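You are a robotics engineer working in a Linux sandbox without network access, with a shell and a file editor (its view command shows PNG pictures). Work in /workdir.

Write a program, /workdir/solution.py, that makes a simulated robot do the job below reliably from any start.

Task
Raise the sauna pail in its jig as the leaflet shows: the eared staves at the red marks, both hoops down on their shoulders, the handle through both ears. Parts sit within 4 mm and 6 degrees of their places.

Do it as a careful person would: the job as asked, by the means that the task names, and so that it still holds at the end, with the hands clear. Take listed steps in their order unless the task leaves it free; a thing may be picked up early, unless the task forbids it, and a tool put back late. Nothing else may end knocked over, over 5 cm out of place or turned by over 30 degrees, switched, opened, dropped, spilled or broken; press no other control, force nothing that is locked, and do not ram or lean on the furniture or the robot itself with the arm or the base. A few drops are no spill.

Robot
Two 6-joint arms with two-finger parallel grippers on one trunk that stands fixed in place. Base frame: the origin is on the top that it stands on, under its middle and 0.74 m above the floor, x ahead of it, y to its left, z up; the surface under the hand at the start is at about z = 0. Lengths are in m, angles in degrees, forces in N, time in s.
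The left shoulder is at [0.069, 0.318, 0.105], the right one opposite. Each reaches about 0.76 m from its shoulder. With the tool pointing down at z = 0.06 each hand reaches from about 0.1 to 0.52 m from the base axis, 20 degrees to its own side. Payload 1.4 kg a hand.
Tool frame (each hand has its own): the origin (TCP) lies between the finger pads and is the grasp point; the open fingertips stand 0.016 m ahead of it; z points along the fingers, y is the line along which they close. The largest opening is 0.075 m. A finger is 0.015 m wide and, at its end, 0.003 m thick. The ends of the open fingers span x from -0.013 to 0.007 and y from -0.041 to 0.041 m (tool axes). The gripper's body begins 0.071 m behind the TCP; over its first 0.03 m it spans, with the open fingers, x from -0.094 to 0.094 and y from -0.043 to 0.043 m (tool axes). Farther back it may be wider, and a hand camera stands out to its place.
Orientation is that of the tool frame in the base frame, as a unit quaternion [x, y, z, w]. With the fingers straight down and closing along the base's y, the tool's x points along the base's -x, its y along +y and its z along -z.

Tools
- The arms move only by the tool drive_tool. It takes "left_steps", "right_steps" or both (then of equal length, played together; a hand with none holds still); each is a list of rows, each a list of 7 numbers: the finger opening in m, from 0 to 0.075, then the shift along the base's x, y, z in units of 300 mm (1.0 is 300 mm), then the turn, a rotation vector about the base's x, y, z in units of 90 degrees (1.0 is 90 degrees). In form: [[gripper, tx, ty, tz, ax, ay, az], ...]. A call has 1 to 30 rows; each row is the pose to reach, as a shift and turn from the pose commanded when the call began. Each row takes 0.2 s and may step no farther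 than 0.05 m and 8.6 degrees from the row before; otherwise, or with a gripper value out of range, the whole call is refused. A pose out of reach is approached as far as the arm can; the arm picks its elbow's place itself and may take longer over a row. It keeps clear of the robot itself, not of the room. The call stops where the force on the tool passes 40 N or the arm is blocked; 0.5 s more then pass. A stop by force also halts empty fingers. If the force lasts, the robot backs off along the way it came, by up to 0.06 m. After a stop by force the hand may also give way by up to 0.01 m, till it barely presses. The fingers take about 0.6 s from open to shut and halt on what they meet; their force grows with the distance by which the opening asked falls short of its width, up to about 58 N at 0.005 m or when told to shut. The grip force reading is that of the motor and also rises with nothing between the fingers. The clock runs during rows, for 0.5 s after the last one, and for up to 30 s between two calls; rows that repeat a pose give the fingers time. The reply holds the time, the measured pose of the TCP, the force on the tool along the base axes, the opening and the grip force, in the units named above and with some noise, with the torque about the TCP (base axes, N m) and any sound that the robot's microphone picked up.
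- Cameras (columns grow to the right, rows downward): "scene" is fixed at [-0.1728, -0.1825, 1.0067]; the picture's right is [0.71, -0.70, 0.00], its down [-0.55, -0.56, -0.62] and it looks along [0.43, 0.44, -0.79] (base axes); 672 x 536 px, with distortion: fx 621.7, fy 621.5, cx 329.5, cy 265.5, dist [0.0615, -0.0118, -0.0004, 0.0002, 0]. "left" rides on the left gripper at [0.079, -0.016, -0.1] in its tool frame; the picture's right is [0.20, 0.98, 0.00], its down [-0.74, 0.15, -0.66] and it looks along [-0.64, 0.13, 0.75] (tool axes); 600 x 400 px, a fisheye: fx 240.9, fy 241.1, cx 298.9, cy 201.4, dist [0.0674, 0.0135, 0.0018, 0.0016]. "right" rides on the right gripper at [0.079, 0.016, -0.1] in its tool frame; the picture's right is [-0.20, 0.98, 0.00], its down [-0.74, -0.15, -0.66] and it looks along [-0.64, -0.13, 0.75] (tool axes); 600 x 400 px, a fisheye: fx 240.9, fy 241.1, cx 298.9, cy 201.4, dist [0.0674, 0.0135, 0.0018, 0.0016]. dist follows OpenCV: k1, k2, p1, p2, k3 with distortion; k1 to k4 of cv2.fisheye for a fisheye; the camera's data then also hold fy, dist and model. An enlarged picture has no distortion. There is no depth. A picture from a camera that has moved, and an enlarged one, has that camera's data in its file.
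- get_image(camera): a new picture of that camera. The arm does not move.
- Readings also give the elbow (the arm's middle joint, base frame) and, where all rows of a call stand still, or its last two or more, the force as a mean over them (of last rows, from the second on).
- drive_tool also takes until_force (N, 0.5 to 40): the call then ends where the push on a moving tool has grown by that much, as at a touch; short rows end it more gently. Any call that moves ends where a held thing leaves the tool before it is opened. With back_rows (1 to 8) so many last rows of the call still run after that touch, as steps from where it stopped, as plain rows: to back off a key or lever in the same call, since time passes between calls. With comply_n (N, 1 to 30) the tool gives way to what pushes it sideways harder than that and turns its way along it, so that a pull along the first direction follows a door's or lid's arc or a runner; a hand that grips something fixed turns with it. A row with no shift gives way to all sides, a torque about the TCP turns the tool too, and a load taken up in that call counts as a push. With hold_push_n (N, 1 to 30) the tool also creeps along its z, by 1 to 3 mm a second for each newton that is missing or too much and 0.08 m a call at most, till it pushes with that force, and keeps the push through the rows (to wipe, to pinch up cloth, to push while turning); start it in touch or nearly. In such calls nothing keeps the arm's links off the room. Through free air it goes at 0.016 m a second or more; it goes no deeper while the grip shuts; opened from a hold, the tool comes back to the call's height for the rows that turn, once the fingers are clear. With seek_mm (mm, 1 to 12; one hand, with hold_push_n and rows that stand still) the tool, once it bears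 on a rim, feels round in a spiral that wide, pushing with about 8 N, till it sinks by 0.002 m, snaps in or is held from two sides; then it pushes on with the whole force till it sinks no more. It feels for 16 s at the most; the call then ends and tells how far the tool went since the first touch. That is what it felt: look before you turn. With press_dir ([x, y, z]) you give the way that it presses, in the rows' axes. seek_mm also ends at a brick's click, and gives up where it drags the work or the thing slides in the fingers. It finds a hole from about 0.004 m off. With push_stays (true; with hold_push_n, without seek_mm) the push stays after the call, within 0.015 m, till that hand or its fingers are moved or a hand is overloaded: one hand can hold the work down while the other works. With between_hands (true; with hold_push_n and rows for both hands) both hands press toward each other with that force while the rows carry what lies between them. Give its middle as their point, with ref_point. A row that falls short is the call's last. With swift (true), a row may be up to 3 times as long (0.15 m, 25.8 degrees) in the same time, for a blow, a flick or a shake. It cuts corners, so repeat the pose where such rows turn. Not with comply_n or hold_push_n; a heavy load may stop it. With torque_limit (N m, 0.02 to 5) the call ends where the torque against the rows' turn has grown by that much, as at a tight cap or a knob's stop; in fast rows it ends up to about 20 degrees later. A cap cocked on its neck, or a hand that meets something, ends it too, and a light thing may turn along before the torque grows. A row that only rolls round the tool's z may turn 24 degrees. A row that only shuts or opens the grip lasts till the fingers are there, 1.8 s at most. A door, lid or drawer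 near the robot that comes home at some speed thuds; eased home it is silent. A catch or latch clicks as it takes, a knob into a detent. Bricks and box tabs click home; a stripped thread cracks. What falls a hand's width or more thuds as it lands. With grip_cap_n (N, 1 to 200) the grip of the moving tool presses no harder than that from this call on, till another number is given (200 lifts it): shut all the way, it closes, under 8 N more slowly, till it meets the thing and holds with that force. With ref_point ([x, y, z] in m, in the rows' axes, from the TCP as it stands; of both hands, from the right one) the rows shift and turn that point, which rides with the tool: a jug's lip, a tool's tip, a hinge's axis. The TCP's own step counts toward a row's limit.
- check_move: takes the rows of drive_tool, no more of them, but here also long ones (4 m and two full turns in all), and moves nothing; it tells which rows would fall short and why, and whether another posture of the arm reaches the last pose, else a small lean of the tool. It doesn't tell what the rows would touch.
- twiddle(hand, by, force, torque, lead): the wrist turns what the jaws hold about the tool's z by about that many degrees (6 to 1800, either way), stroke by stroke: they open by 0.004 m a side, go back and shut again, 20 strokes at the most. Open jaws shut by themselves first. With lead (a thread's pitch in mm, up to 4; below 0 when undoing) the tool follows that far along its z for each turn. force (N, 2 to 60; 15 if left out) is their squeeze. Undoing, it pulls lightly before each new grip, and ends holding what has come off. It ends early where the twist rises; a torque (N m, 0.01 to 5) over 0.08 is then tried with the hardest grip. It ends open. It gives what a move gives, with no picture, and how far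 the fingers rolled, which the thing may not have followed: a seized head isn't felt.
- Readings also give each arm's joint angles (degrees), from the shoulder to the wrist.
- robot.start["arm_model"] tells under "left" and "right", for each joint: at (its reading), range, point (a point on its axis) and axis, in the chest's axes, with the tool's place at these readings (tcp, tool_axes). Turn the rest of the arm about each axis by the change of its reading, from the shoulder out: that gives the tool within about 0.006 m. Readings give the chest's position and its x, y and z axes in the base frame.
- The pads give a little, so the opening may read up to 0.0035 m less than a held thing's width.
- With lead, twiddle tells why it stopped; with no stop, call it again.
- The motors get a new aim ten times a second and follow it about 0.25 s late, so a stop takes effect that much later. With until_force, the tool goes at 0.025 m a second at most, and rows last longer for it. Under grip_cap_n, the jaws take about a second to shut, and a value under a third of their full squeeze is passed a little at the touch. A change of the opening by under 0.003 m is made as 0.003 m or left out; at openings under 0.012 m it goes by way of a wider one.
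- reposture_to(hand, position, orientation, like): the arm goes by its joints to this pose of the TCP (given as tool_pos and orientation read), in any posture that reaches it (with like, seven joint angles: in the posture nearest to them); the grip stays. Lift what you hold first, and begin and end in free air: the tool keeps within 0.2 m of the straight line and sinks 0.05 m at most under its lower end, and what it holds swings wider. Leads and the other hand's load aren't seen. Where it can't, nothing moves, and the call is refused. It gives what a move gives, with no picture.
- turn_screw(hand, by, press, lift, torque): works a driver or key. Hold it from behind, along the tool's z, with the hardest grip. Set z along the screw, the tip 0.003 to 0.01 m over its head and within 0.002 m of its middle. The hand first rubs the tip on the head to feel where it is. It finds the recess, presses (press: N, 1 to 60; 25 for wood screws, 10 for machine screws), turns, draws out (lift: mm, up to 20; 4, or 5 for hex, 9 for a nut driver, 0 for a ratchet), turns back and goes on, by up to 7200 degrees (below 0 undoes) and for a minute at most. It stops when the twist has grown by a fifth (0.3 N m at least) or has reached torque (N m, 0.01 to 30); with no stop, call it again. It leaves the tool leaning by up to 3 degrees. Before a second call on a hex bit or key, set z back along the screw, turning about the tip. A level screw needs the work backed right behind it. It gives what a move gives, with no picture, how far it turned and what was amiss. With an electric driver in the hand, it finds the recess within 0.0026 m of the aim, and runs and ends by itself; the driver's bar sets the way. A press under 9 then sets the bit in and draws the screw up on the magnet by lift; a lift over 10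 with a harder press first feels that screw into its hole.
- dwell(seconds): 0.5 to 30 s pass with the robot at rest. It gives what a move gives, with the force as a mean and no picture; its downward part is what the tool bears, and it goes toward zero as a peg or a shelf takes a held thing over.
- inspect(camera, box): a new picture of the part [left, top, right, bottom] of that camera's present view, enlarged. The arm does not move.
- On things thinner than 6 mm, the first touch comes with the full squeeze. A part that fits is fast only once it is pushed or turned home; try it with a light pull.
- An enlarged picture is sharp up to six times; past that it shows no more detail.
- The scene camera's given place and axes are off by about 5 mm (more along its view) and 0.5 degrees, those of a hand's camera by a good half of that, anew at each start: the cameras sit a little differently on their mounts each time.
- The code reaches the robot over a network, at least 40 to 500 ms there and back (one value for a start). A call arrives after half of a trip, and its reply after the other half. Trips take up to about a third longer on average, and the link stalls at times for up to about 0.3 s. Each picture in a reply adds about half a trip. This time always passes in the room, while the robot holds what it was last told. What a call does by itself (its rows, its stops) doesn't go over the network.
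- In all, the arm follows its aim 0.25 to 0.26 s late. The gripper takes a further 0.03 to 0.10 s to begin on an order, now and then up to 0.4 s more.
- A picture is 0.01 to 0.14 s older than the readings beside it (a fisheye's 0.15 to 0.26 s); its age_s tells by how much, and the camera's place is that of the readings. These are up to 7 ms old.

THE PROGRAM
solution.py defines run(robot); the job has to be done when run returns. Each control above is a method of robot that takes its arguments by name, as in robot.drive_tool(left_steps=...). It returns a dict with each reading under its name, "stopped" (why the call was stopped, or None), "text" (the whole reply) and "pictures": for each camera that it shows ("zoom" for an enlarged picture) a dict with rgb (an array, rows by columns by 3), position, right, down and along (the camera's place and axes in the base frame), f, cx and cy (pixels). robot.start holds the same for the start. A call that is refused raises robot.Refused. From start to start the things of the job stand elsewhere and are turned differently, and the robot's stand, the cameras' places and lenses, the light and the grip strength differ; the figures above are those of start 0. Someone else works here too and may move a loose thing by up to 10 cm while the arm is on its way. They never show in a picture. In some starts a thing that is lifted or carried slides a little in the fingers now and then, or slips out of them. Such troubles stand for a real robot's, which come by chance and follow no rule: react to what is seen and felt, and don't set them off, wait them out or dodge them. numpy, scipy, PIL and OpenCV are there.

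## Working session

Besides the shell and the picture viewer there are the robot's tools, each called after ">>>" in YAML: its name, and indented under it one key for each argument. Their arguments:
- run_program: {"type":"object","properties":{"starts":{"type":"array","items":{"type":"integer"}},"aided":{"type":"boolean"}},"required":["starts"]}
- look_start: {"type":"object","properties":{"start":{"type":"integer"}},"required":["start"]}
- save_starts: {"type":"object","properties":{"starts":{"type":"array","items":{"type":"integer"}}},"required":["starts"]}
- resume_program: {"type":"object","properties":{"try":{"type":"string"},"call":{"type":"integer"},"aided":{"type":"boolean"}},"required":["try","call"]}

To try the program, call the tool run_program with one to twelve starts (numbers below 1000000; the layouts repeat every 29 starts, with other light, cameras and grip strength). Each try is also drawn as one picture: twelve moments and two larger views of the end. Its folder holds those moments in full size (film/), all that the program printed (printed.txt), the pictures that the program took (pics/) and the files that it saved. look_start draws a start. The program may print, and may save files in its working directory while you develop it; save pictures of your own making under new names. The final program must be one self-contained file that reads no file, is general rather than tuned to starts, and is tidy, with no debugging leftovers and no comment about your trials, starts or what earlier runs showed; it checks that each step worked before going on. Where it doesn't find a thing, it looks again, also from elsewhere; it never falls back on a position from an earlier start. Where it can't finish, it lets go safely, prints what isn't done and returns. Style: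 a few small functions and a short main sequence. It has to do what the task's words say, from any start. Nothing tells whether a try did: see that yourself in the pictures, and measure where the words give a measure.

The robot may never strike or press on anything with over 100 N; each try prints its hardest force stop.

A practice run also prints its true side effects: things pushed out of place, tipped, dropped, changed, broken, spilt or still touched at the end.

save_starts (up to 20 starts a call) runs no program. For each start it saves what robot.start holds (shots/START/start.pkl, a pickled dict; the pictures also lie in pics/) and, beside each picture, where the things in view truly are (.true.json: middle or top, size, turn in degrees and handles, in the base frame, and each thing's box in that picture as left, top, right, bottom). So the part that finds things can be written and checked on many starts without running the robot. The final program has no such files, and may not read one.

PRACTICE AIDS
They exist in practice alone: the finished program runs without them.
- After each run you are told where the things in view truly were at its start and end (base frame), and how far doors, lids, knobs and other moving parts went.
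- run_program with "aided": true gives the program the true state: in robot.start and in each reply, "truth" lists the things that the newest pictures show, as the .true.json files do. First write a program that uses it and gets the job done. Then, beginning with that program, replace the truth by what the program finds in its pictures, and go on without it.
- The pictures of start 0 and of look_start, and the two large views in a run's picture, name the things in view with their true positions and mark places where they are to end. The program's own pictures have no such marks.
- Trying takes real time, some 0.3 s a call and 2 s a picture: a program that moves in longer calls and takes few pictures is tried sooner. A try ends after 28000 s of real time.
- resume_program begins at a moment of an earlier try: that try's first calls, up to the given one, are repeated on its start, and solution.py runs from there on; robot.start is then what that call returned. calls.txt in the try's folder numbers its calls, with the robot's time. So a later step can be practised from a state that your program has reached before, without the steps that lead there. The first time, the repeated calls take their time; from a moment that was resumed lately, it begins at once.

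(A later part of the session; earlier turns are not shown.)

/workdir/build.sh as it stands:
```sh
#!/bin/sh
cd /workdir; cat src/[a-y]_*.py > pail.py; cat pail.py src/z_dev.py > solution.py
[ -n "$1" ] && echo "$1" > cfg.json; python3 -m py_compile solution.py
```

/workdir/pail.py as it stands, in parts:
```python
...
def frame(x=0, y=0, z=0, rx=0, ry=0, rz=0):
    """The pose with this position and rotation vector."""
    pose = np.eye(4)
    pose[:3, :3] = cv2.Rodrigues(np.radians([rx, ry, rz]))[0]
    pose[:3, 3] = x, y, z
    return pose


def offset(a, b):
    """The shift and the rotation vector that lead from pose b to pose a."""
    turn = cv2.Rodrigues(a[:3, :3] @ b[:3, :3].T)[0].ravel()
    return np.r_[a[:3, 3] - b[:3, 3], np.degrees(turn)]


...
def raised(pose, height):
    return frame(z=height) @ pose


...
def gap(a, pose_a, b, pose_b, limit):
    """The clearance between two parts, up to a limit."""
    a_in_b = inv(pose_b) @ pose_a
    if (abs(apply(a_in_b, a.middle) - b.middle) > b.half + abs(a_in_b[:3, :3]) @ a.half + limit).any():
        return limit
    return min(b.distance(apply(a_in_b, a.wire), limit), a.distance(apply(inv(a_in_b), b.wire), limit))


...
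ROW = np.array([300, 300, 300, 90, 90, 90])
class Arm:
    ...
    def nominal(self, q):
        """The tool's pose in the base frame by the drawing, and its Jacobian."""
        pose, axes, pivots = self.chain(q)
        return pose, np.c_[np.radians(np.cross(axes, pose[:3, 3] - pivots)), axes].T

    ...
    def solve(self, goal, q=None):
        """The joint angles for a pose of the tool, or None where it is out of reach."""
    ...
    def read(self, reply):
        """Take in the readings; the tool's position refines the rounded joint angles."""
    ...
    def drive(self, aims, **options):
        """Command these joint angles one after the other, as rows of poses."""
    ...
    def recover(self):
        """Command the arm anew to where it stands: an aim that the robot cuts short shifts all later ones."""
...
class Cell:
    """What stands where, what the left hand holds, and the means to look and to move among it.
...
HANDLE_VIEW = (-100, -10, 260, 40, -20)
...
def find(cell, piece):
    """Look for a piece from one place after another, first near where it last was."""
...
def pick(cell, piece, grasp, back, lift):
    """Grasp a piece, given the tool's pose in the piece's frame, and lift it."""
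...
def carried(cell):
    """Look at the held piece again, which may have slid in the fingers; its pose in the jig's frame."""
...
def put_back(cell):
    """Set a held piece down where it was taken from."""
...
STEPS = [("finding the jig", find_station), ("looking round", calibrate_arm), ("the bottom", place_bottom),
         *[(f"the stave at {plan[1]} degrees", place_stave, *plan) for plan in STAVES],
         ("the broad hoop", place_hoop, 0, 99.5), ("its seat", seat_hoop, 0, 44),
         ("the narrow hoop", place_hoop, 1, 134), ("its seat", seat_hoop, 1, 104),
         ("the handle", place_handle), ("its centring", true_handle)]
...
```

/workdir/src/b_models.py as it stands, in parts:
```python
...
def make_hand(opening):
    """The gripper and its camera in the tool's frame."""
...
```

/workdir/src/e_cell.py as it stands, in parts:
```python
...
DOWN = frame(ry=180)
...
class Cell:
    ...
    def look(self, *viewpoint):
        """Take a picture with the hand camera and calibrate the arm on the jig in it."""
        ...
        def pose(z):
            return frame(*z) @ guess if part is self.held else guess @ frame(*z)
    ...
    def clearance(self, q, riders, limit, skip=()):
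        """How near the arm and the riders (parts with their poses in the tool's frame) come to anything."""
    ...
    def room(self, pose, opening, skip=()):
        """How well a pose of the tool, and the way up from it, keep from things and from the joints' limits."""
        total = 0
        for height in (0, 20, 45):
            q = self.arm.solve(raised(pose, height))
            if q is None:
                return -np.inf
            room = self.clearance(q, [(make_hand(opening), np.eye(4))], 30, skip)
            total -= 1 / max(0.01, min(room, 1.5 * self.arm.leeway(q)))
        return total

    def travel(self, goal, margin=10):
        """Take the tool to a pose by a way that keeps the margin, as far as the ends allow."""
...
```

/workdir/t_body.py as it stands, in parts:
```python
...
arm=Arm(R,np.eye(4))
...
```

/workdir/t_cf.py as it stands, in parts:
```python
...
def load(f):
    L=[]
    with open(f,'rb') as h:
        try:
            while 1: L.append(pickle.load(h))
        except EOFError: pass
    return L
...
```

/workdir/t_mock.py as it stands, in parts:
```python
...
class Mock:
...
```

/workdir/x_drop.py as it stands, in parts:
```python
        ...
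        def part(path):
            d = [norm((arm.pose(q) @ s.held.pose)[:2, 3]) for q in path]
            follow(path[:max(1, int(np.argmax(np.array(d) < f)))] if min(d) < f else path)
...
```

```bash
cd /workdir; cat pail.py | sed -n 900,1260p
```

```text
    across = pose[:3, 1]
    return reachable(arm, frame(*distance * unit((0, 0, 1) - across * across[2])) @ pose)


def pick(cell, piece, grasp, back, lift):
    """Grasp a piece, given the tool's pose in the piece's frame, and lift it."""
    arm = cell.arm
    cell.set_fingers(piece.width + 16)
    cell.travel(backed(arm, piece.pose @ grasp, back))
    confirm(cell, piece, 0.45)
    arm.settle(backed(arm, piece.pose @ grasp, back), tolerance=3)
    with arm.way_back():
        arm.glide(piece.pose @ grasp, stride=5)
        arm.settle(piece.pose @ grasp, tolerance=1.2)
        confirm(cell, piece, 0.4)
        require(near(arm.pose(), piece.pose @ grasp, 6, 6), f"the fingers are not round the {piece.name}")
        cell.set_fingers(0)
        if abs(arm.width - piece.width) > 4:
            cell.set_fingers(piece.width + 16)
            raise Trouble(f"the {piece.name} is not in the fingers")
    cell.look()
    cell.parts.remove(piece)
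    cell.held, cell.source, cell.play, cell.width = piece, piece.pose, LOOSE, arm.width
    cell.grip = piece.pose = inv(arm.pose()) @ piece.pose
    if piece in cell.staves:                              # the pads hold a stave in their own plane
        cell.grip = piece.pose = frame(*offset(cell.grip @ grasp, np.eye(4)) * (SLIDE > 0)) @ inv(grasp)
    arm.line(over(cell, cell.source, 0, 0, lift) @ inv(piece.pose))
    carried(cell)
    if piece in cell.staves:
        cell.grip, cell.play = piece.pose, FIRM
    arm.line(over(cell, cell.source, 0, 0, lift) @ inv(piece.pose))


def over(cell, place, *shift):
    """A pose of the held piece that is shifted from a place, and leans if it has to."""
    return reachable(cell.arm, place @ frame(*shift), cell.held.pose)


def holding(cell):
    """Whether a piece is still between the fingers."""
    if cell.held and cell.arm.width < cell.width / 2:
        cell.held.pose = cell.arm.pose() @ cell.held.pose
        cell.fallen, cell.held = cell.held, None
    return cell.held is not None


def carried(cell):
    """Look at the held piece again, which may have slid in the fingers; its pose in the jig's frame."""
    piece = cell.held
    require(holding(cell), f"the {piece.name} slipped out of the fingers")
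    cell.look()
    views, tool = [cell.view], cell.arm.pose()
    if piece in cell.staves and cell.overview(apply(tool @ piece.pose, piece.middle)):
        views.insert(0, cell.view)                        # the hand's camera sees staves only edge-on

    def agreement(grip):
        return sum(cell.measure(piece, grip, cell.play, 100)[0] for cell.view in views)
    for cell.view in views:
        share, steady = cell.measure(piece, cell.grip, cell.play, 100)
        guesses = [cell.grip @ frame(z=-depth) for depth in range(0, 25, 6) if share]
        slid_share, slid = best_of(cell.measure(piece, guess, cell.play + SLIDE, 100) for guess in guesses)
        if slid_share > max(0.45, share) + 0.1 and agreement(slid) > agreement(cell.grip):
            cell.grip = piece.pose = steady = slid
    if share > FOUND:
        piece.pose = steady
    return tool @ piece.pose


def lower(cell, seat, height, out=0):
    """Lower the held piece onto its seat; where it catches on an edge, try again a little aside."""
    arm, piece = cell.arm, cell.held
    for x, y in ((0, 0), (1.2, 0), (0.6, 1.5), (-1, 0), (0.6, -1.5)):
        carried(cell)
        above, low = over(cell, seat, out + x, y, height), seat @ frame(out / 2 + x, y, 3)
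        arm.settle(above, piece.pose, (1, 1, 0.5, 1.2, 1.2, 1))
        if near(carried(cell), above, 3, 2.5):
            arm.line(low @ inv(piece.pose), 2, False)
            if near(carried(cell), low, 4, 3):
                return arm.line(raised(seat, -1) @ inv(piece.pose), 2, False)
            arm.glide(above, piece.pose, 4)
    raise Trouble(f"the {piece.name} does not go down")


def let_go(cell, opening, up, aside=0):
    """Open the fingers and draw them back."""
    piece, arm = cell.held, cell.arm
    piece.pose, cell.held = arm.pose() @ piece.pose, None
    cell.parts.append(piece)
    cell.set_fingers(opening)
    arm.line(reachable(arm, frame(0, aside, up) @ arm.pose()))


# ---------------------------------------------------------------- the job

# For each stave: its slot, its place round the jig, and the grasp (side, tilt, shift, height).
STAVES = [(4, 90, -1, 38, 4, 145), (9, 270, 1, 45, 8, 145),
          (0, 126, -1, 40, -7, 122), (6, 234, 1, 42, -9, 123), (5, 198, -1, -5, 0, 113), (2, 162, -1, 25, -5, 123),
          (1, 54, -1, 0, -8, 119), (3, 18, -1, 15, 0, 113), (7, 306, 1, 0, 0, 119), (8, 342, 1, 25, -5, 123)]
# A hoop's way over the ears (shift along them, height, tilt): tilted, it is hooked over one ear first.
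HOOKING = [(-7, 228, 6), (-7, 216, 6), (-7, 199, 6), (6, 199, 6), (5, 189, 0), (0, 178, 0), (0, 150, 0)]
TIP, HANDLE_GRASP = frame(y=180), frame(y=6, ry=-30) @ frame(z=1, rz=-90) @ DOWN


def place_bottom(cell):
    arm, bottom = cell.arm, cell.bottom
    seats = [frame(z=PLATFORM, rz=turn) for turn in range(0, 360, 36)]

    def room(grasp, *places):
        return max(cell.room(place @ grasp, 38, [bottom]) for place in places) - 0.2 * grasp[2, 2]
    if not holding(cell):
        find(cell, bottom)
        grasps = [inv(bottom.pose) @ looking(arm, *bottom.pose[:3, 3] + (0, 0, 38), lean, 0, swing)
                  for lean in range(10, 51, 10) for swing in range(-42, 43, 7)]
        grasps = sorted(grasps, key=lambda grasp: -room(grasp, bottom.pose))[:12]
        pick(cell, bottom, max(grasps, key=lambda grasp: room(grasp, bottom.pose) + room(grasp, *seats)), 45, 40)
    seat = max(seats, key=lambda place: room(inv(bottom.pose), place))
    cell.travel(raised(seat, 25) @ inv(bottom.pose))
    with arm.way_back():
        for height in (6, 1):
            carried(cell)
            arm.line(raised(seat, height) @ inv(bottom.pose))
            arm.settle(raised(seat, height), bottom.pose, (1, 1, 0.6, 0.7, 0.7, 0.8), 0.45)
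        require(near(carried(cell), seat, 3, 2), "the bottom does not go down")
    let_go(cell, 36, 45)
    confirm(cell, bottom, 0.45)
    require(near(bottom.pose, seat, 1.3, 1.3), "the bottom is off its seat")


def place_stave(cell, slot, angle, side, tilt, shift, height):
    arm, stave, eared = cell.arm, cell.staves[slot], height > STAVE_TOP
    seat, spread = frame(rz=angle) @ frame(INSIDE + 0.2, 0, FLOOR), (1, 1, 1, 1, 1, 2)
    if holding(cell):                                     # after trouble, show it to the scene camera
        arm.line(reachable(arm, raised(arm.pose(), 20)))
        cell.look(*SHOWING)
        carried(cell)
    else:
        if stave not in cell.parts:
            places = [stave.pose, in_rack(slot), seat]
            require(next(sightings(cell, stave, spread, places), None) is not None, f"the {stave.name} was not found")
            cell.parts.append(stave)
        pick(cell, stave, frame(3.8, shift * side, height, rz=90 * side) @ DOWN @ frame(ry=-tilt), 25 if eared else 15, 27)
    cell.travel(over(cell, seat, 12, 0, 28) @ inv(stave.pose))
    carried(cell)
    arm.settle(over(cell, seat, 5, 0, 23), stave.pose, (1, 1, 0.5, 1.2, 1.2, 1), 1)
    lower(cell, seat, 20, 1)
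    let_go(cell, 20, 30 if eared else 22)
    poses = sightings(cell, stave, spread, [seat, stave.pose])
    require(any(near(pose, seat, 3, 4) for pose in poses), f"the {stave.name} is off its seat")


def place_hoop(cell, which, release):
    arm, hoop = cell.arm, cell.hoops[which]
    aside = RNG.uniform(-1.5, 1.5) if holding(cell) else 0          # a further try takes a slightly other way
    if not holding(cell):
        if hoop is cell.fallen and hoop not in cell.parts:
            if norm(hoop.pose[:2, 3]) < 25:
                return cell.parts.append(hoop)                      # it slipped out over the staves
            spot_fallen(cell, hoop)
        find(cell, hoop)
        pinch = frame(hoop.inner + 0.9, 6, hoop.height + 4.5, rz=-90) @ DOWN @ frame(ry=-38)
        poses = [hoop.pose @ frame(rz=turn) for turn in range(0, 360, 15)]
        hoop.pose = max(poses, key=lambda pose: cell.room(pose @ pinch, 18, [hoop]))
        pick(cell, hoop, pinch, 25, 30)
    way = [frame(aside, y, z, rx=tilt) @ frame(rz=145) for y, z, tilt in (*HOOKING, (0, release + 12, 0))]
    cell.travel(way[0] @ inv(hoop.pose), 12)
    with arm.way_back():
        for pose in way[1:]:
            carried(cell)
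            arm.glide(pose, hoop.pose)
            if pose is way[1]:
                arm.settle(pose, hoop.pose, (1, 1, 0.4, 1, 1, 0.1), 0.5)
        lower(cell, frame(z=release, rz=145), 12)
    let_go(cell, 6, 35)


def seat_hoop(cell, which, shoulder):
    """A hoop falls the last of its way; if it hangs, press it down with the fingertips below either ear."""
    arm, hoop, seat = cell.arm, cell.hoops[which], frame(z=shoulder)
    poses = sightings(cell, hoop, (0.5, 0.5, 5, 0.4, 0.4, 0.01), [raised(seat, z) for z in range(0, 64, 8)], PAIL_VIEWS)
    if any(near(pose, seat, 3.5, 3) for pose in poses):
        return
    cell.set_fingers(0)
    for side in cell.ears:
        tip = frame(0, side * (hoop.inner - 0.5), shoulder + hoop.height, rx=-side * 32) @ frame(ry=-31)
        tool = tip @ frame(0, side * 3, 16) @ DOWN
        above = raised(tool, hoop.pose[2, 3] - shoulder + 12)
        cell.travel(frame(y=side * 8) @ above)
        cell.look()
        arm.settle(above)
        arm.line(raised(tool, -1), 3, False)
        arm.line(frame(y=side * 8) @ above)
    raise Trouble(f"the {hoop.name} was not down")


@contextlib.contextmanager
def onlooker(cell):
    """Bring the right hand's camera level with the ears for a while; gives its picture."""
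    start, base = cell.robot.start, cell.arm.base
    home = frame(*np.multiply(start["right_tool_pos"], 1000))
    home[:3, :3] = Rotation.from_quat(start["right_orientation"]).as_matrix()
    step = offset(inv(base) @ frame(185, -370, 205, rz=72) @ frame(ry=-55) @ frame(rz=10) @ DOWN, home) / ROW

    def move(way):
        rows = [[0.075, *(way * step * min(1, i / 22)).tolist()] for i in range(1, 26)]
        require(not cell.robot.drive_tool(right_steps=rows)["stopped"], "the right arm was stopped")
    move(1)
    try:
        view = cell.picture("right")
        require(cell.align(view, view.world @ inv(base), cell.jig, (10, 10, 10, 3, 3, 3)), "the right camera does not find the jig")
        yield view
    finally:
        move(-1)


def hole(ear):
    return apply(ear.pose, np.array([3.5, 0, HOLE]))


def ear_line(cell):
    """The frame over the jig's middle whose y axis runs through the ears' holes."""
    first, way = hole(cell.ears[-1]), unit(hole(cell.ears[1]) - hole(cell.ears[-1]))
    return frame(*first - way * first[1] / way[1], *np.degrees(np.cross((0, 1, 0), way)))


def locate_ear(cell, side):
    """Find an eared stave, which may have tipped inward over the bottom's edge."""
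    pivot = frame(rz=90 * side) @ frame(INSIDE, 0, FLOOR + 21)
    guesses = [pivot @ frame(ry=-lean) @ frame(z=-21) for lean in (0, 2, 4, 6)]
    return cell.locate(cell.ears[side], (0.5, 1, 0.3, 0.5, 1, 1), 0.5, guesses)


def aim_handle(cell, wide, side, y):
    """Bring the handle's tip before an ear's hole, as the left camera and an enlarged right picture show them."""
    arm, handle, ear = cell.arm, cell.handle, cell.ears[side]

    def possible(pose):                                   # at the second ear, the handle runs through the first
        return side < 0 or norm(apply(inv(arm.pose() @ pose), hole(cell.ears[-1]))[::2]) < 2.4
    for _ in range(5):
        require(holding(cell), "the handle slipped out of the fingers")
        cell.look()
        cell.locate(handle, (3, 1, 0.05, 0.01, 0.02, 1.5))
        cell.enlarge("right", wide, hole(ear) - (0, 0, 10), 45, ear, (0.1, 0.1, 0.1, 0.6, 0.6, 0.3))
        fits = [cell.measure(handle, handle.pose, (0.3, 0.3, 1.6 * k, 0.01, k, 0.5)) for k in (0.4, 1, 2.5)]
        share, pose = best_of(entry for entry in fits if entry[0] > 0.42 and possible(entry[1]))
        handle.pose = pose if share else handle.pose
        cell.locate(cell.ears[1], (0.1, 1.5, 0.3, 0.7, 0.05, 0.3), 0.55)
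        goal = ear_line(cell) @ frame(y=y)
        if share and near(arm.pose() @ handle.pose @ TIP, goal, 1.3, 2):
            return
        arm.settle(goal, handle.pose @ TIP, (1, 0.7, 1, 2, 0.3, 2), 0.6)
    raise Trouble("the handle's tip is not seen before the hole")


def place_handle(cell):
    arm, handle = cell.arm, cell.handle
    cell.look(*PAIL_VIEWS[0])
    for side in cell.ears:
        locate_ear(cell, side)
    if not holding(cell):
        find(cell, handle)
        pick(cell, handle, HANDLE_GRASP, 30, 40)
    cell.travel(ear_line(cell) @ frame(y=-90) @ inv(handle.pose @ TIP), 12)
    with onlooker(cell) as wide, arm.way_back():
        for side, before, beyond in ((-1, -79, 56), (1, 60, 86)):
            aim_handle(cell, wide, side, before)
            arm.glide(ear_line(cell) @ frame(y=beyond), handle.pose @ TIP)
    arm.settle(ear_line(cell) @ frame(y=86), handle.pose @ TIP, (0.5, 0.7, 0.5, 1, 0.1, 1), 1.2)
    let_go(cell, 26, 0, -25)


def straddle(side, inner, outer):
    """The opening and the tool's pose with one fingertip over the handle and one at its end, this far out."""
    opening = min(75, (outer - inner) / np.cos(np.radians(21)))
    fingertip = frame(z=FLOOR + HOLE, ry=-43 - 9 * side) @ frame(0, side * inner, 11.5, rx=-21 * side)
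    return opening, fingertip @ frame(0, side * opening / 2, 16) @ DOWN


def right_ear(cell, side, inner, outer):
    """Take an ear's inner face and the handle's end, now this far out, past their places and back to them."""
    arm, home = cell.arm, np.array([INSIDE - 6.5, 89.5])
    stages = np.linspace((inner - 13, outer + 4), home + 3, 4)
    opening, pose = straddle(side, *stages[0])
    cell.set_fingers(opening)
    cell.travel(pose @ frame(z=-25))
    cell.look()
    arm.settle(pose @ frame(z=-25), tolerance=1.5)
    for tips in (*stages, home + 7.5, home + 3, home):
        opening, pose = straddle(side, *tips)
        arm.line(pose)
        arm.settle(pose, weights=(0.5, 1, 0.7, 0.7, 0.3, 0.3), tolerance=0.9)
        if opening < arm.opening - 1:
            cell.set_fingers(opening)
            cell.look()
    cell.set_fingers(opening + 14)
    arm.line(pose @ frame(z=-25))


def true_handle(cell):
    """Sliding the handle drags the ears along: right them, and centre it between them."""
    handle = cell.handle
    handle.edges = handle.edges[abs(handle.edges[:, 1] - 90) > 60]      # only its ends tell where it lies
    for allowed in (1.2, 1.6, 2, 2.3, 2.5):
        cell.look(*HANDLE_VIEW)
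        require(all([locate_ear(cell, side) for side in cell.ears]), "the ears are not seen")
        guesses = [ear_line(cell) @ frame(y=y) for y in range(-97, -83, 3)]
        require(cell.locate(handle, (0.7, 1.2, 0.5, 0.3, 0.01, 0.3), 0.5, guesses), "the handle is not seen in the ears")
        shift = handle.pose[1, 3] + 90
        faces = {side: abs(hole(ear)[1]) - 3.5 for side, ear in cell.ears.items()}
        if min(faces.values()) > INSIDE - 1.6 * allowed and abs(shift) < allowed:
            return
        side = max(faces, key=lambda s: s * shift - 2 * faces[s])
        right_ear(cell, side, faces[side], 90 + side * shift)
    raise Trouble("the handle does not lie midway in upright ears")


def put_back(cell):
    """Set a held piece down where it was taken from."""
    if holding(cell):
        cell.travel(over(cell, cell.source, 0, 0, 30) @ inv(cell.held.pose))
        try:
            lower(cell, cell.source, 26)
        except Trouble:
            if not holding(cell):
                return
            cell.arm.line(cell.source @ inv(cell.held.pose), 2, False)
        let_go(cell, cell.held.width + 12, 30)


STEPS = [("finding the jig", find_station), ("looking round", calibrate_arm), ("the bottom", place_bottom),
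         *[(f"the stave at {plan[1]} degrees", place_stave, *plan) for plan in STAVES],
         ("the broad hoop", place_hoop, 0, 99.5), ("its seat", seat_hoop, 0, 44),
         ("the narrow hoop", place_hoop, 1, 134), ("its seat", seat_hoop, 1, 104),
         ("the handle", place_handle), ("its centring", true_handle)]


def persist(cell, step, *arguments):
    """Do a step, trying again after trouble; whether it was done."""
    for _ in range(5):
        try:
            step(cell, *arguments)
            return True
        except (Trouble, cell.robot.Refused) as trouble:
            print("Trouble:", trouble)
            cell.arm.recover()
    return False


def run(robot):
    cell = Cell(robot)
    for done, (_, *step) in enumerate(STEPS):
        if not persist(cell, *step):
            persist(cell, put_back)
            persist(cell, Cell.look, *HANDLE_VIEW)
            print("Not done:", ", ".join(name for name, *_ in STEPS[done:]))
            return
    print("The pail is raised.")
```

```bash
cd /workdir; cat t_post.py; echo ------; cat x_reach.py; echo ------; cat src/z_dev.py; diff old/pail_043.py pail.py
```

```text
from t_mock import *
r=Mock(3); cell=Cell(r); arm=cell.arm; arm.base=frame(-300,-350); [setattr(p,'pose',arm.base) for p in cell.body]
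print(arm.pivots[0])
L=make_leaflet(); L.pose=frame(200,-20); cell.parts=[cell.jig,L,cell.handle]; cell.handle.pose=frame(*CRADLE)
for k,s in enumerate(cell.staves): s.pose=frame(rz=36*k+18)@frame(INSIDE,0,FLOOR); cell.parts.append(s)
out=[]
for which,places in ((1,[(175,49),(181,14),(183,6),(227,32),(300,0),(150,60),(130,50),(150,0),(150,-50),(110,55),(200,60),(200,-80),(120,-100),(145,-10),(105,120)]),(0,[(168,659),(199,693),(100,640),(120,560),(90,600),(260,670)])):
  hoop=cell.hoops[which]
  pinch = frame(hoop.inner + 0.9, 6, hoop.height + 4.5, rz=-90) @ DOWN @ frame(ry=-38)
  for x,y in places:
    poses=[frame(x-300,y-350,rz=t) for t in range(0,360,15)]; R=[cell.room(p@pinch,18,[hoop]) for p in poses]
    T=poses[int(np.argmax(R))]@pinch; q=arm.solve(T); out.append(((x,y),q))
    print((x,y),round(max(R),2),'q',q,'gaps',[round(gap(make_hand(18),T,p,p.pose,99)) for p in (*cell.body,cell.jig)],'cam',apply(inv(arm.base)@T,np.array([86,-16,-102.])))
pickle.dump(out,open('v/post.pkl','wb'))
------
def probe(cell):
    arm = cell.arm; raw = cell.robot.r
    S_ = {e['n']: e for e in pickle.load(open('/workdir/runs/044_start106/servo.pkl', 'rb'))}
    arm.follow(np.linspace(arm.q, [arm.q[0], -10, 70, 80, 90, arm.q[5]], 15))
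    arm.follow(np.linspace(arm.q, S_[527]['q'], 25))
    arm.rest(18)
    row = lambda p: [0.018, *(offset(p, arm.aim) / ROW).tolist()]
    P = arm.nominal(S_[537]['q'])[0]
    for dz in (20, 0, -10, -20, -40):
        print(dz, raw.check_move(left_steps=[row(raised(P, 100)), row(raised(P, dz))])['text'][:300])
    out = []; rng = np.random.default_rng(1)
    while len(out) < 220:
        T = frame(rng.uniform(60, 200), rng.uniform(-60, 170), rng.choice([18, 25, 40, 70, 130]), rz=rng.uniform(-90, 60)) @ frame(ry=-38) @ DOWN
        q = arm.solve(T)
        if q is None or arm.leeway(q) < 5: continue
        w = apply(T, cell.hand.wire); r = norm(w[:, :2], axis=1).min()
        if not 30 < r < 130: continue
        t = raw.check_move(left_steps=[row(frame(0, 40, 80) @ T), row(T)])['text']; out.append((T, q, t))
    pickle.dump(out, open('reach.pkl', 'wb'))
    for n in (531, 533, 534, 535, 536, 537, 538, 539, 540, 541, 542, 543, 544, 545, 549, 551):
        arm.drive(S_[n]['aims'])
    def test(name):
        for d in (1, -1):
            for _ in range(2): aim = arm.motor + d * np.array([0, 2, -3, 4, 0, 0]); arm.drive([aim, aim])
            print(name, 'aim-motor', aim - arm.motor)
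    arm.drive(np.linspace(arm.motor, S_[527]['q'], 20)); test('before')
    o = raw.dwell(seconds=1); arm.read(o); m = arm.motor.copy()
    try:
        o = raw.reposture_to(hand='left', position=o['left_tool_pos'], orientation=o['left_orientation'], like=o['left_joint angles'])
        arm.read(o); arm.aim = arm.nominal(m)[0]; print('reposture moved', arm.motor - m, o['t'], o['left_opening'])
    except raw.Refused as r: print('refused', r)
    test('after')
STEPS[:] = [('probe', probe)]
------

# ================================================================ development harness
import os, pickle, time, traceback, json
np.set_printoptions(precision=2, suppress=True, linewidth=220)
CFG = json.load(open('/workdir/cfg.json'))
class Rec:
    def __init__(s, robot, n=0): s.r, s.start, s.Refused, s.n, s.truth, s.t = robot, robot.start, robot.Refused, n, None, 0
    def __getattr__(s, name):
        f = getattr(s.r, name)
        def g(**k):
            o = f(**k); s.n += 1
            if o.get('truth'): s.truth = o['truth']
            if 'reach' in o['text'] or o.get('stopped') or 'hear' in o['text'] or 'sound' in o['text']:
                log('   !!', s.n, o.get('stopped'), [l for l in o['text'].split('\n') if 'reach' in l or 'hear' in l or 'sound' in l], both=True)
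            return o
        return g
def log(*a, both=False):
    with open('log.txt', 'a') as f: print(*a, file=f)
    if both: print(*a)
_near = near
def near(pose, goal, d, a):
    r = _near(pose, goal, d, a); log('   near', r, offset(inv(goal) @ pose, np.eye(4)), d, a); return r
_require = require
def require(c, text):
    if not c: log(f'   TROUBLE at call {REC.n}:', text, both=True)
    _require(c, text)
_carried = carried
def carried(cell):
    g = cell.grip; r = _carried(cell)
    if g is not cell.grip and cell.held: log(f'   SLID at call {REC.n}', cell.held.name, offset(cell.grip @ inv(g), np.eye(4)), both=True)
    return r
_set = Cell.set_fingers
def set_fingers(s, o):
    _set(s, o)
    if o == 0: log('   width', s.arm.width)
Cell.set_fingers = set_fingers
REC = None; COUNT = [0]
_view_init = View.__init__
def view_init(s, p):
    _view_init(s, p); s.rgb = p['rgb']; s.n = REC.n; s.ov = None
View.__init__ = view_init
_fit = fit
def fit(view, part, place, cov, scenery, *a):
    r = _fit(view, part, place, cov, scenery, *a)
    pose = place(r[0]); e = view.visible(part.edges, pose, scenery(pose))
    if CFG.get('verbose', 1) and (part.name != 'jig' or len(e)): log(f'   [{view.n}] {part.name} {r[2]:.2f} n{len(e)}', r[0] if len(r[0]) < 7 else offset(inv(pose), inv(place(0 * r[0]))))
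    if CFG.get('overlay', 1):
        if view.ov is None: view.ov = cv2.resize(view.rgb[:, :, ::-1], None, fx=2, fy=2, interpolation=cv2.INTER_CUBIC)
        if len(e):
            for p in view.outline(e, pose)[1]:
                cv2.circle(view.ov, tuple(np.round((p * 2 + .5) * 16).astype(int)), 11, (0, 0, 255) if r[2] < FOUND else (255, 255, 0) if part.name == 'jig' else (0, 255, 0), -1, cv2.LINE_AA, 4)
        os.makedirs('ov', exist_ok=True); cv2.imwrite(f'ov/{view.n:04d}.jpg', view.ov)
    if CFG.get('keep'):
        os.makedirs('fits', exist_ok=True); COUNT[0] += 1
        pickle.dump(dict(n=view.n, name=part.name, pose=pose, prior=place(0 * r[0]), share=r[2], scenery=[(p.name, m) for p, m in scenery(pose)], width=REC.cell.arm.width), open(f'fits/{COUNT[0]:04d}.pkl', 'wb'))
        if not os.path.exists(f'fits/v{view.n:04d}.png'): cv2.imwrite(f'fits/v{view.n:04d}.png', view.rgb[:, :, ::-1])
    return r
_settle = Arm.settle
def settle(s, *a, **k):
    n = REC.n; r = _settle(s, *a, **k)
    if CFG.get('verbose', 1): log(f'   settle {r:.2f} in {REC.n - n}')
    return r
Arm.settle = settle
SERVO = []
_follow = Arm.follow
def follow(s, path, *a, **k):
    q0, m0, lead = s.q.copy(), s.motor.copy(), s.lead.copy(); drive = s.drive; got = []
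    s.drive = lambda aims, **o: (got.append(np.array(aims)), drive(aims, **o))
    try: _follow(s, path, *a, **k)
    finally: del s.drive
    SERVO.append(dict(n=REC.n, q0=q0, m0=m0, lead=lead, path=path, aims=got[0], q=s.q.copy(), m=s.motor.copy(), force=s.force, held=REC.cell.held and REC.cell.held.name))
Arm.follow = follow
_route = route
def route(a, b, free):
    t = time.time(); r = _route(a, b, free)
    if CFG.get('verbose', 1): log(f'   route {len(r)} rows {time.time() - t:.1f}s')
    return r
def zoom(cell, name, point, size=100):
    v = cell.view; C = inv(v.world); u = v.project(apply(inv(C), np.array([point], float)))[0]
    u = np.clip(u, size / 2, (600 - size / 2, 400 - size / 2))
    p = cell.robot.inspect(camera='left', box=[int(u[0] - size / 2), int(u[1] - size / 2), int(u[0] + size / 2), int(u[1] + size / 2)])['pictures']['zoom']
    z = View(p); rel = inv(v.stated) @ z.stated; rel[:3, 3] = 0
    os.makedirs('zoom', exist_ok=True); cv2.imwrite(f'zoom/{name}.png', p['rgb'][:, :, ::-1])
    pickle.dump((p, C @ rel, cell.arm.pose(), {q.name + str(i): q.pose for i, q in enumerate(cell.parts)}, cell.held and cell.held.pose), open(f'zoom/{name}.pkl', 'wb'))
if CFG.get('extra'): exec(open(CFG['extra']).read())
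def dump(cell):
    parts = {id(p): p for p in [*cell.parts, *cell.staves, cell.hand]}
    d = dict(cell.__dict__); d.pop('robot'); d.pop('view', None); sc = d.pop('scene'); d['scene_'] = {k: v for k, v in sc.__dict__.items() if k not in ('image', 'rgb', 'ov')}; d.pop('ears'); a = dict(cell.arm.__dict__); a.pop('robot'); d['arm'] = a
    enc = lambda v: ('P', id(v)) if isinstance(v, Part) else [enc(x) for x in v] if isinstance(v, list) else v
    for v in [*d.values(), *cell.hoops]:
        if isinstance(v, Part): parts[id(v)] = v
    return {k: enc(v) for k, v in d.items()}, {k: dict(p.__dict__) for k, p in parts.items()}
def restore(d, parts, robot):
    P = {}
    for k, v in parts.items(): P[k] = Part.__new__(Part); P[k].__dict__.update(v)
    dec = lambda v: P[v[1]] if isinstance(v, tuple) and v[0] == 'P' else [dec(x) for x in v] if isinstance(v, list) else v
    cell = Cell.__new__(Cell); cell.__dict__.update({k: dec(v) for k, v in d.items()}); cell.robot = robot
    cell.__dict__.setdefault('fallen', None); cell.__dict__.setdefault('play', LOOSE)
    cell.ears = {-1: cell.staves[9], 1: cell.staves[4]}
    a = Arm.__new__(Arm); a.__dict__.update(d['arm']); a.robot = robot; cell.arm = a
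    if 'scene_' in d: cell.scene = View.__new__(View); cell.scene.__dict__.update(d['scene_'])
    elif robot: cell.scene = View(robot.get_image(camera='scene')['pictures']['scene']); cell.scene.world = cell.scene.world @ inv(a.base)
    return cell
def run(robot):
    global REC
    REC = Rec(robot); first = 0
    if CFG.get('resume'):
        first, REC.n, d, parts = pickle.load(open(CFG['resume'], 'rb')); cell = restore(d, parts, REC)
    else: cell = Cell(REC)
    REC.cell = cell; t0 = time.time(); marks = []
    try:
        for k, (name, *step) in enumerate(STEPS[:CFG.get('stop', 99)]):
            if k < first: continue
            pickle.dump((k, REC.n, *dump(cell)), open(f'ck{k:02d}.pkl', 'wb'))
            log(f'== {k} {name}: call {REC.n}, {time.time() - t0:.0f}s'); marks.append(f'{k}:{REC.n}')
            if not persist(cell, *step): log('NOT DONE', name, both=True); pickle.dump((k, REC.n, *dump(cell)), open('ckfail.pkl', 'wb')); persist(cell, put_back); break
        pickle.dump((k + 1, REC.n, *dump(cell)), open(f'ck{k + 1:02d}.pkl', 'wb')); log(f'== end: call {REC.n}, {time.time() - t0:.0f}s cpu {time.process_time():.0f}', *marks, both=True)
    except Exception:
        log('call', REC.n, traceback.format_exc()[-900:], both=True)
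    pickle.dump(SERVO, open('servo.pkl', 'wb'))
228a229,234
> def make_body(x, y, z):
>     """The robot's own post and the base of the left arm, whose shoulder is at this place."""
>     post = [(decagon(65, 0), decagon(65, 35)), (decagon(25, 0), decagon(25, 450))]
>     return [Part("post", post), Part("arm base", [box(x - 65, x + 65, y - 75, y + 75, z - 60, z + 130)])]
> 
> 
527a534,543
>     def recover(self):
>         """Command the arm anew to where it stands: an aim that the robot cuts short shifts all later ones."""
>         self.read(self.robot.dwell(seconds=1))
>         self.lead, pose = (self.lead + (-FRICTION, FRICTION)) / 2, self.nominal(self.motor)[0]
>         with contextlib.suppress(self.robot.Refused):
>             self.read(self.robot.reposture_to(hand="left", position=(pose[:3, 3] / 1000).tolist(),
>                                               orientation=Rotation.from_matrix(pose[:3, :3]).as_quat().tolist(),
>                                               like=np.insert(self.motor, 2, 0).tolist()))
>             self.aim = pose
> 
650c666
<         self.shoulder = Part("shoulder", [box(-65, 65, -65, 65, -60, 130)])
---
>         self.body = make_body(*self.arm.pivots[0])
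730c746
<             for part in (*parts, self.shoulder):
---
>             for part in (*parts, *self.body):
805c821,822
<     cell.shoulder.pose = arm.base @ frame(*arm.pivots[0])
---
>     for part in cell.body:
>         part.pose = arm.base
1202c1219,1224
<         lower(cell, cell.source, 26)
---
>         try:
>             lower(cell, cell.source, 26)
>         except Trouble:
>             if not holding(cell):
>                 return
>             cell.arm.line(cell.source @ inv(cell.held.pose), 2, False)
1221c1243
<             cell.arm.read(cell.robot.dwell(seconds=1))
---
>             cell.arm.recover()
```

```bash
cd /workdir; ls runs | tail -5; cat t_body.py | head -40; cat > t_body2.py <<'E'
from t_mock import *
import glob,collections
r=Mock(3); cell=Cell(r); arm=cell.arm
print(arm.limits)
for f in sorted(glob.glob('runs/04[56]*/reach.pkl')):
    D=pickle.load(open(f,'rb'))
    print(f,len(D))
    print(collections.Counter([d[-1][:160] for d in D]).most_common(6))
    if len(D[0])<3: continue
    rows=[]
    for T,q,t in D:
        g=[gap(make_hand(18),T,p,np.eye(4),99) for p in cell.body]
        rows.append((('body' in t), min(g), *g, q[2], T[2,3]))
    rows=np.array(rows,float)
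    bad=rows[rows[:,0]==1]; print(np.sort(bad[:,1]).round()); print(bad[np.argsort(-bad[:,1])[:12]].round())
    good=rows[rows[:,0]==0]; print(np.sort(good[:,1]).round())
E
python3 t_body2.py; python3 t_post.py
```

```text
043_start90
043_start91
044_start106
045_start106
046_start106
import pickle,numpy as np
from pail import *
np.set_printoptions(precision=0,suppress=True,linewidth=220)
D=pickle.load(open('runs/046_start106/reach.pkl','rb')); hand=make_hand(18)
st=pickle.load(open('shots/0/start.pkl','rb'))
class R: start=st
arm=Arm(R,np.eye(4))
def feat(T,q):
    w=apply(T,hand.wire); cam=apply(T,np.array([86,-16,-102.])); piv=arm.chain(q)[2]
    return f"tcp {T[:3,3]} cam {cam} r0 {norm(w[:,:2],axis=1).min():.0f} rS {norm(w[:,:2]-(69,318),axis=1).min():.0f} camlow {w[hand.wire[:,2]<-60][:,2].min():.0f} wrist {piv[3]} {piv[4]} q {q}"
for T,q,t in D:
    if "robot's body" in t: print('BAD',t[28:38],t.split('short by ')[1][:6],feat(T,q))
ok=[(T,q) for T,q,t in D if 'every' in t]
print(len(ok))
for key in (lambda e:norm(apply(e[0],hand.wire)[:,:2],axis=1).min(),lambda e:norm(apply(e[0],hand.wire)[:,:2]-(69,318),axis=1).min()):
    for T,q in sorted(ok,key=key)[:6]: print('ok ',feat(T,q))
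    print()
q=np.array([84.9,-8.8,137.9,55.3,128,101.4]); print('106',feat(arm.nominal(q)[0],q))
[[-148.  -88.   25.  -88.    2. -118.]
 [ 173.  118.  175.   88.  178.  118.]]
runs/046_start106/reach.pkl 220
[('every row is in reach', 180), ("left hand would fall short: row 1, 2 (row 1: the arm would meet the robot's body; short by 0.054 m and 7.0 degrees; no clear posture reaches the last pose from ", 2), ('left hand would fall short: row 1 (row 1: joint 4 at its end (1 is at the shoulder); short by 0.011 m and 8.0 degrees; another posture of the arm reaches the la', 1), ("left hand would fall short: row 2 (row 2: the arm would meet the robot's body; short by 0.018 m and 0.0 degrees; no clear posture reaches the last pose from her", 1), ('left hand would fall short: row 1 (row 1: joint 4 at its end (1 is at the shoulder); short by 0.011 m and 2.0 degrees; another posture of the arm reaches the la', 1), ("left hand would fall short: row 2 (row 2: the arm would meet the robot's body; short by 0.077 m and 0.0 degrees; another posture of the arm reaches the last pos", 1)]
[-65. -56. -55. -55. -42. -38. -33. -25. -23. -17. -17. -14. -14. -12. -11. -11.  -8.  -6.  -4.  -2.  19.]
[[  1.  19.  43.  19. 153.  25.]
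 [  1.  -2.  35.  -2. 154.  25.]
 [  1.  -4.  41.  -4. 155.  25.]
 [  1.  -6.  58.  -6. 155.  18.]
 [  1.  -8.  53.  -8. 153.  40.]
 [  1. -11.  64. -11. 155.  18.]
 [  1. -11. -11.  97. 130.  25.]
 [  1. -12.  67. -12. 158.  25.]
 [  1. -14.  57. -14. 160.  18.]
 [  1. -14.  57. -14. 152.  40.]
 [  1. -17.  42. -17. 147.  70.]
 [  1. -17. -17.  99. 135.  18.]]
[-48. -47. -34. -31. -27. -27. -26. -23. -23. -23. -21. -18. -17. -17. -16. -14. -13. -12. -11. -11. -11. -11. -11. -10. -10.  -8.  -8.  -8.  -7.  -6.  -6.  -6.  -5.  -4.  -3.  -3.  -2.  -2.  -1.
  -0.   1.   1.   1.   2.   2.   3.   3.   3.   3.   3.   3.   3.   3.   4.   4.   4.   4.   6.   6.   7.   8.   8.   8.   9.   9.   9.   9.  10.  11.  11.  11.  11.  11.  13.  13.  13.  13.  13.
  13.  13.  13.  14.  14.  14.  14.  14.  15.  15.  15.  15.  16.  16.  17.  17.  17.  18.  19.  19.  19.  19.  19.  20.  20.  20.  20.  20.  20.  20.  20.  21.  22.  22.  22.  23.  23.  24.  24.
  24.  24.  24.  24.  24.  25.  25.  25.  26.  26.  26.  26.  26.  26.  26.  26.  27.  27.  27.  27.  27.  28.  28.  28.  28.  29.  30.  30.  31.  31.  31.  32.  32.  32.  33.  35.  35.  35.  35.
  35.  36.  36.  36.  37.  37.  37.  37.  37.  38.  38.  39.  39.  39.  39.  40.  40.  40.  41.  42.  42.  43.  43.  44.  45.  45.  47.  48.  48.  49.  50.  51.  51.  52.  54.  55.  56.  57.  59.
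  60.  66.  69.  69.]
[ 60.1 300.1  64.1]
(175, 49) -0.44 q [ 52.28  24.2  101.6   60.08  51.93 -99.77] gaps [86, 99, 38] cam [323.59  64.76  45.93]
(181, 14) -0.43 q [ 70.19 -15.3  146.23  24.71 120.73  48.58] gaps [32, 54, 24] cam [ 64.78 107.93  45.93]
(183, 6) -0.43 q [ 52.26  25.14 100.18  48.81  51.88 -80.82] gaps [99, 99, 41] cam [322.45  59.68  45.93]
(227, 32) -0.43 q [ 44.68  28.64  94.8   56.63  51.52 -90.41] gaps [99, 99, 24] cam [366.45  85.68  45.93]
(300, 0) -0.43 q [ 63.02  13.08 116.76  52.4  128.42  93.83] gaps [37, 99, 47] cam [151.41 -15.76  45.93]
(150, 60) -0.43 q [ 84.35 -20.49 148.04  47.94 128.26  82.84] gaps [36, 40, 37] cam [ 13.43 120.65  45.93]
(130, 50) -0.43 q [ 83.28 -26.24 151.88  38.02 125.32  63.18] gaps [52, 28, 32] cam [ 13.78 143.93  45.93]
(150, 0) -0.43 q [ 59.77  28.06  95.7   56.24  51.52 -90.29] gaps [83, 99, 71] cam [298.59  15.76  45.93]
(150, -50) -0.43 q [ 58.51  15.63 115.66  20.01  63.17 -39.7 ] gaps [99, 99, 42] cam [243.93  66.22  45.93]
(110, 55) -0.43 q [ 61.03  14.3  115.19  49.55  51.52 -88.7 ] gaps [23, 99, 34] cam [258.59  70.76  45.93]
(200, 60) -0.46 q [  48.08   26.59   98.17   64.31   52.49 -105.  ] gaps [99, 99, 32] cam [348.59  75.76  45.93]
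(200, -80) -0.43 q [ 67.56   4.95 129.27  13.57 112.29  31.21] gaps [18, 95, 70] cam [112.06  40.81  45.93]
(120, -100) -0.43 q [ 66.31  21.1  108.63  18.42  67.11 -32.26] gaps [99, 99, 87] cam [213.93  16.22  45.93]
(145, -10) -0.43 q [ 61.16  29.05  94.17  55.69  51.53 -88.54] gaps [83, 99, 74] cam [293.59   5.76  45.93]
(105, 120) -0.46 q [ 43.01 -18.68 148.    30.26  56.68 -55.98] gaps [79, 40, 3] cam [198.93 236.22  45.93]
(168, 659) -0.16 q [-89.66  10.88 120.68  13.79  72.06 -24.18] gaps [99, 99, 87] cam [ 44.46 572.63  53.93]
(199, 693) -0.16 q [-84.9   17.73 112.01  14.43  74.82 -20.09] gaps [99, 99, 92] cam [ 75.46 606.63  53.93]
(100, 640) -0.16 q [-101.81    9.01  122.24   18.09   65.49  -35.18] gaps [99, 99, 99] cam [-23.54 553.63  53.93]
(120, 560) -0.16 q [-92.33  19.46 106.29  55.92  51.55 -92.96] gaps [99, 99, 61] cam [-16.57 623.8   53.93]
(90, 600) -0.16 q [-82.37 -19.88 147.39  26.79 119.64  45.89] gaps [99, 34, 30] cam [141.45 458.32  53.93]
(260, 670) -0.16 q [-76.28  20.85 107.37  17.54  71.15 -25.58] gaps [99, 99, 60] cam [118.32 618.55  53.93]
```

```bash
cd /workdir; python3 - <<'E'
p='src/e_cell.py'; s=open(p).read()
old='''        total = 0
        for height in (0, 20, 45):
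            q = self.arm.solve(raised(pose, height))
            if q is None:
                return -np.inf
            room = self.clearance(q, [(make_hand(opening), np.eye(4))], 30, skip)
'''
new='''        hand = make_hand(opening)
        total = -sum(1 / max(0.01, gap(hand, pose, part, part.pose, 70)) for part in self.body)
        for height in (0, 20, 45):
            q = self.arm.solve(raised(pose, height))
            if q is None:
                return -np.inf
            room = self.clearance(q, [(hand, np.eye(4))], 30, skip)
'''
assert old in s; open(p,'w').write(s.replace(old,new))
E
cat > x_reach.py <<'E'
def probe(cell):
    arm = cell.arm; raw = cell.robot.r
    cell.look(*HANDLE_VIEW)
    def test(name):
        out = []
        for d in (1, -1):
            for _ in range(2): aim = arm.motor + d * np.array([2, 2, -3, 4, 2, 2]); arm.drive([aim, aim])
            out.append(aim - arm.motor)
        print(name, 'mean aim-motor', np.mean(out, 0))
    test('plain'); m = arm.motor.copy(); arm.recover(); print('moved', arm.motor - m, arm.width); test('recovered')
    arm.aim = frame(12, -8, 5) @ arm.aim; test('offset'); m = arm.motor.copy(); arm.recover(); print('moved', arm.motor - m); test('recovered')
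    row = lambda p: [0.018, *(offset(p, arm.aim) / ROW).tolist()]
    for place, q in pickle.load(open('/workdir/v/post.pkl', 'rb')):
        T = arm.nominal(q)[0]
        print(place, raw.check_move(left_steps=[row(frame(300, 200, 200) @ DOWN), row(raised(T, 100)), row(T)])['text'][:150])
    hoop = cell.hoops[1]
    find(cell, hoop); print('hoop at', hoop.pose[:3, 3])
    pinch = frame(hoop.inner + 0.9, 6, hoop.height + 4.5, rz=-90) @ DOWN @ frame(ry=-38)
    poses = [hoop.pose @ frame(rz=turn) for turn in range(0, 360, 15)]
    hoop.pose = max(poses, key=lambda pose: cell.room(pose @ pinch, 18, [hoop]))
    pick(cell, hoop, pinch, 25, 30); print('picked', arm.q, arm.width)
    m = arm.motor.copy(); arm.recover(); print('moved', arm.motor - m, arm.width)
    way = frame(0, -7, 228, rx=6) @ frame(rz=145)
    cell.travel(way @ inv(hoop.pose), 12); carried(cell); print('over', arm.q, arm.width)
    put_back(cell); print('put back')
STEPS[2:] = [('probe', probe)]
E
./build.sh '{"keep":0,"extra":"/workdir/x_reach.py"}'; python3 t_post.py
```

```text
[ 60.1 300.1  64.1]
(175, 49) -0.46 q [ 52.28  24.2  101.6   60.08  51.93 -99.77] gaps [86, 99, 38] cam [323.59  64.76  45.93]
(181, 14) -0.46 q [ 51.75  23.72 102.26  48.55  51.83 -81.47] gaps [99, 99, 35] cam [320.45  67.68  45.93]
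(183, 6) -0.46 q [ 52.26  25.14 100.18  48.81  51.88 -80.82] gaps [99, 99, 41] cam [322.45  59.68  45.93]
(227, 32) -0.46 q [ 44.68  28.64  94.8   56.63  51.52 -90.41] gaps [99, 99, 24] cam [366.45  85.68  45.93]
(300, 0) -0.46 q [ 47.68   0.61 134.18  11.44 109.63  26.81] gaps [71, 75, 27] cam [183.78  93.93  45.93]
(150, 60) -0.46 q [ 54.54  19.01 108.94  56.18  51.72 -96.92] gaps [63, 99, 32] cam [298.59  75.76  45.93]
(130, 50) -0.46 q [ 58.4   17.69 110.71  52.72  51.53 -92.04] gaps [46, 99, 39] cam [278.59  65.76  45.93]
(150, 0) -0.46 q [ 59.77  28.06  95.7   56.24  51.52 -90.29] gaps [83, 99, 71] cam [298.59  15.76  45.93]
(150, -50) -0.46 q [ 58.51  15.63 115.66  20.01  63.17 -39.7 ] gaps [99, 99, 42] cam [243.93  66.22  45.93]
(110, 55) -0.47 q [ 61.03  14.3  115.19  49.55  51.52 -88.7 ] gaps [23, 99, 34] cam [258.59  70.76  45.93]
(200, 60) -0.49 q [  48.08   26.59   98.17   64.31   52.49 -105.  ] gaps [99, 99, 32] cam [348.59  75.76  45.93]
(200, -80) -0.46 q [ 54.75  19.83 110.63  16.52  68.96 -29.12] gaps [99, 99, 59] cam [260.65  56.57  45.93]
(120, -100) -0.46 q [ 66.31  21.1  108.63  18.42  67.11 -32.26] gaps [99, 99, 87] cam [213.93  16.22  45.93]
(145, -10) -0.46 q [ 61.16  29.05  94.17  55.69  51.53 -88.54] gaps [83, 99, 74] cam [293.59   5.76  45.93]
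(105, 120) -0.5 q [ 43.01 -18.68 148.    30.26  56.68 -55.98] gaps [79, 40, 3] cam [198.93 236.22  45.93]
(168, 659) -0.19 q [-89.66  10.88 120.68  13.79  72.06 -24.18] gaps [99, 99, 87] cam [ 44.46 572.63  53.93]
(199, 693) -0.19 q [-84.9   17.73 112.01  14.43  74.82 -20.09] gaps [99, 99, 92] cam [ 75.46 606.63  53.93]
(100, 640) -0.19 q [-101.81    9.01  122.24   18.09   65.49  -35.18] gaps [99, 99, 99] cam [-23.54 553.63  53.93]
(120, 560) -0.19 q [-92.33  19.46 106.29  55.92  51.55 -92.96] gaps [99, 99, 61] cam [-16.57 623.8   53.93]
(90, 600) -0.19 q [-99.82  22.63 101.85  51.27  51.7  -83.44] gaps [99, 99, 99] cam [-58.43 626.28  53.93]
(260, 670) -0.19 q [-76.28  20.85 107.37  17.54  71.15 -25.58] gaps [99, 99, 60] cam [118.32 618.55  53.93]
```

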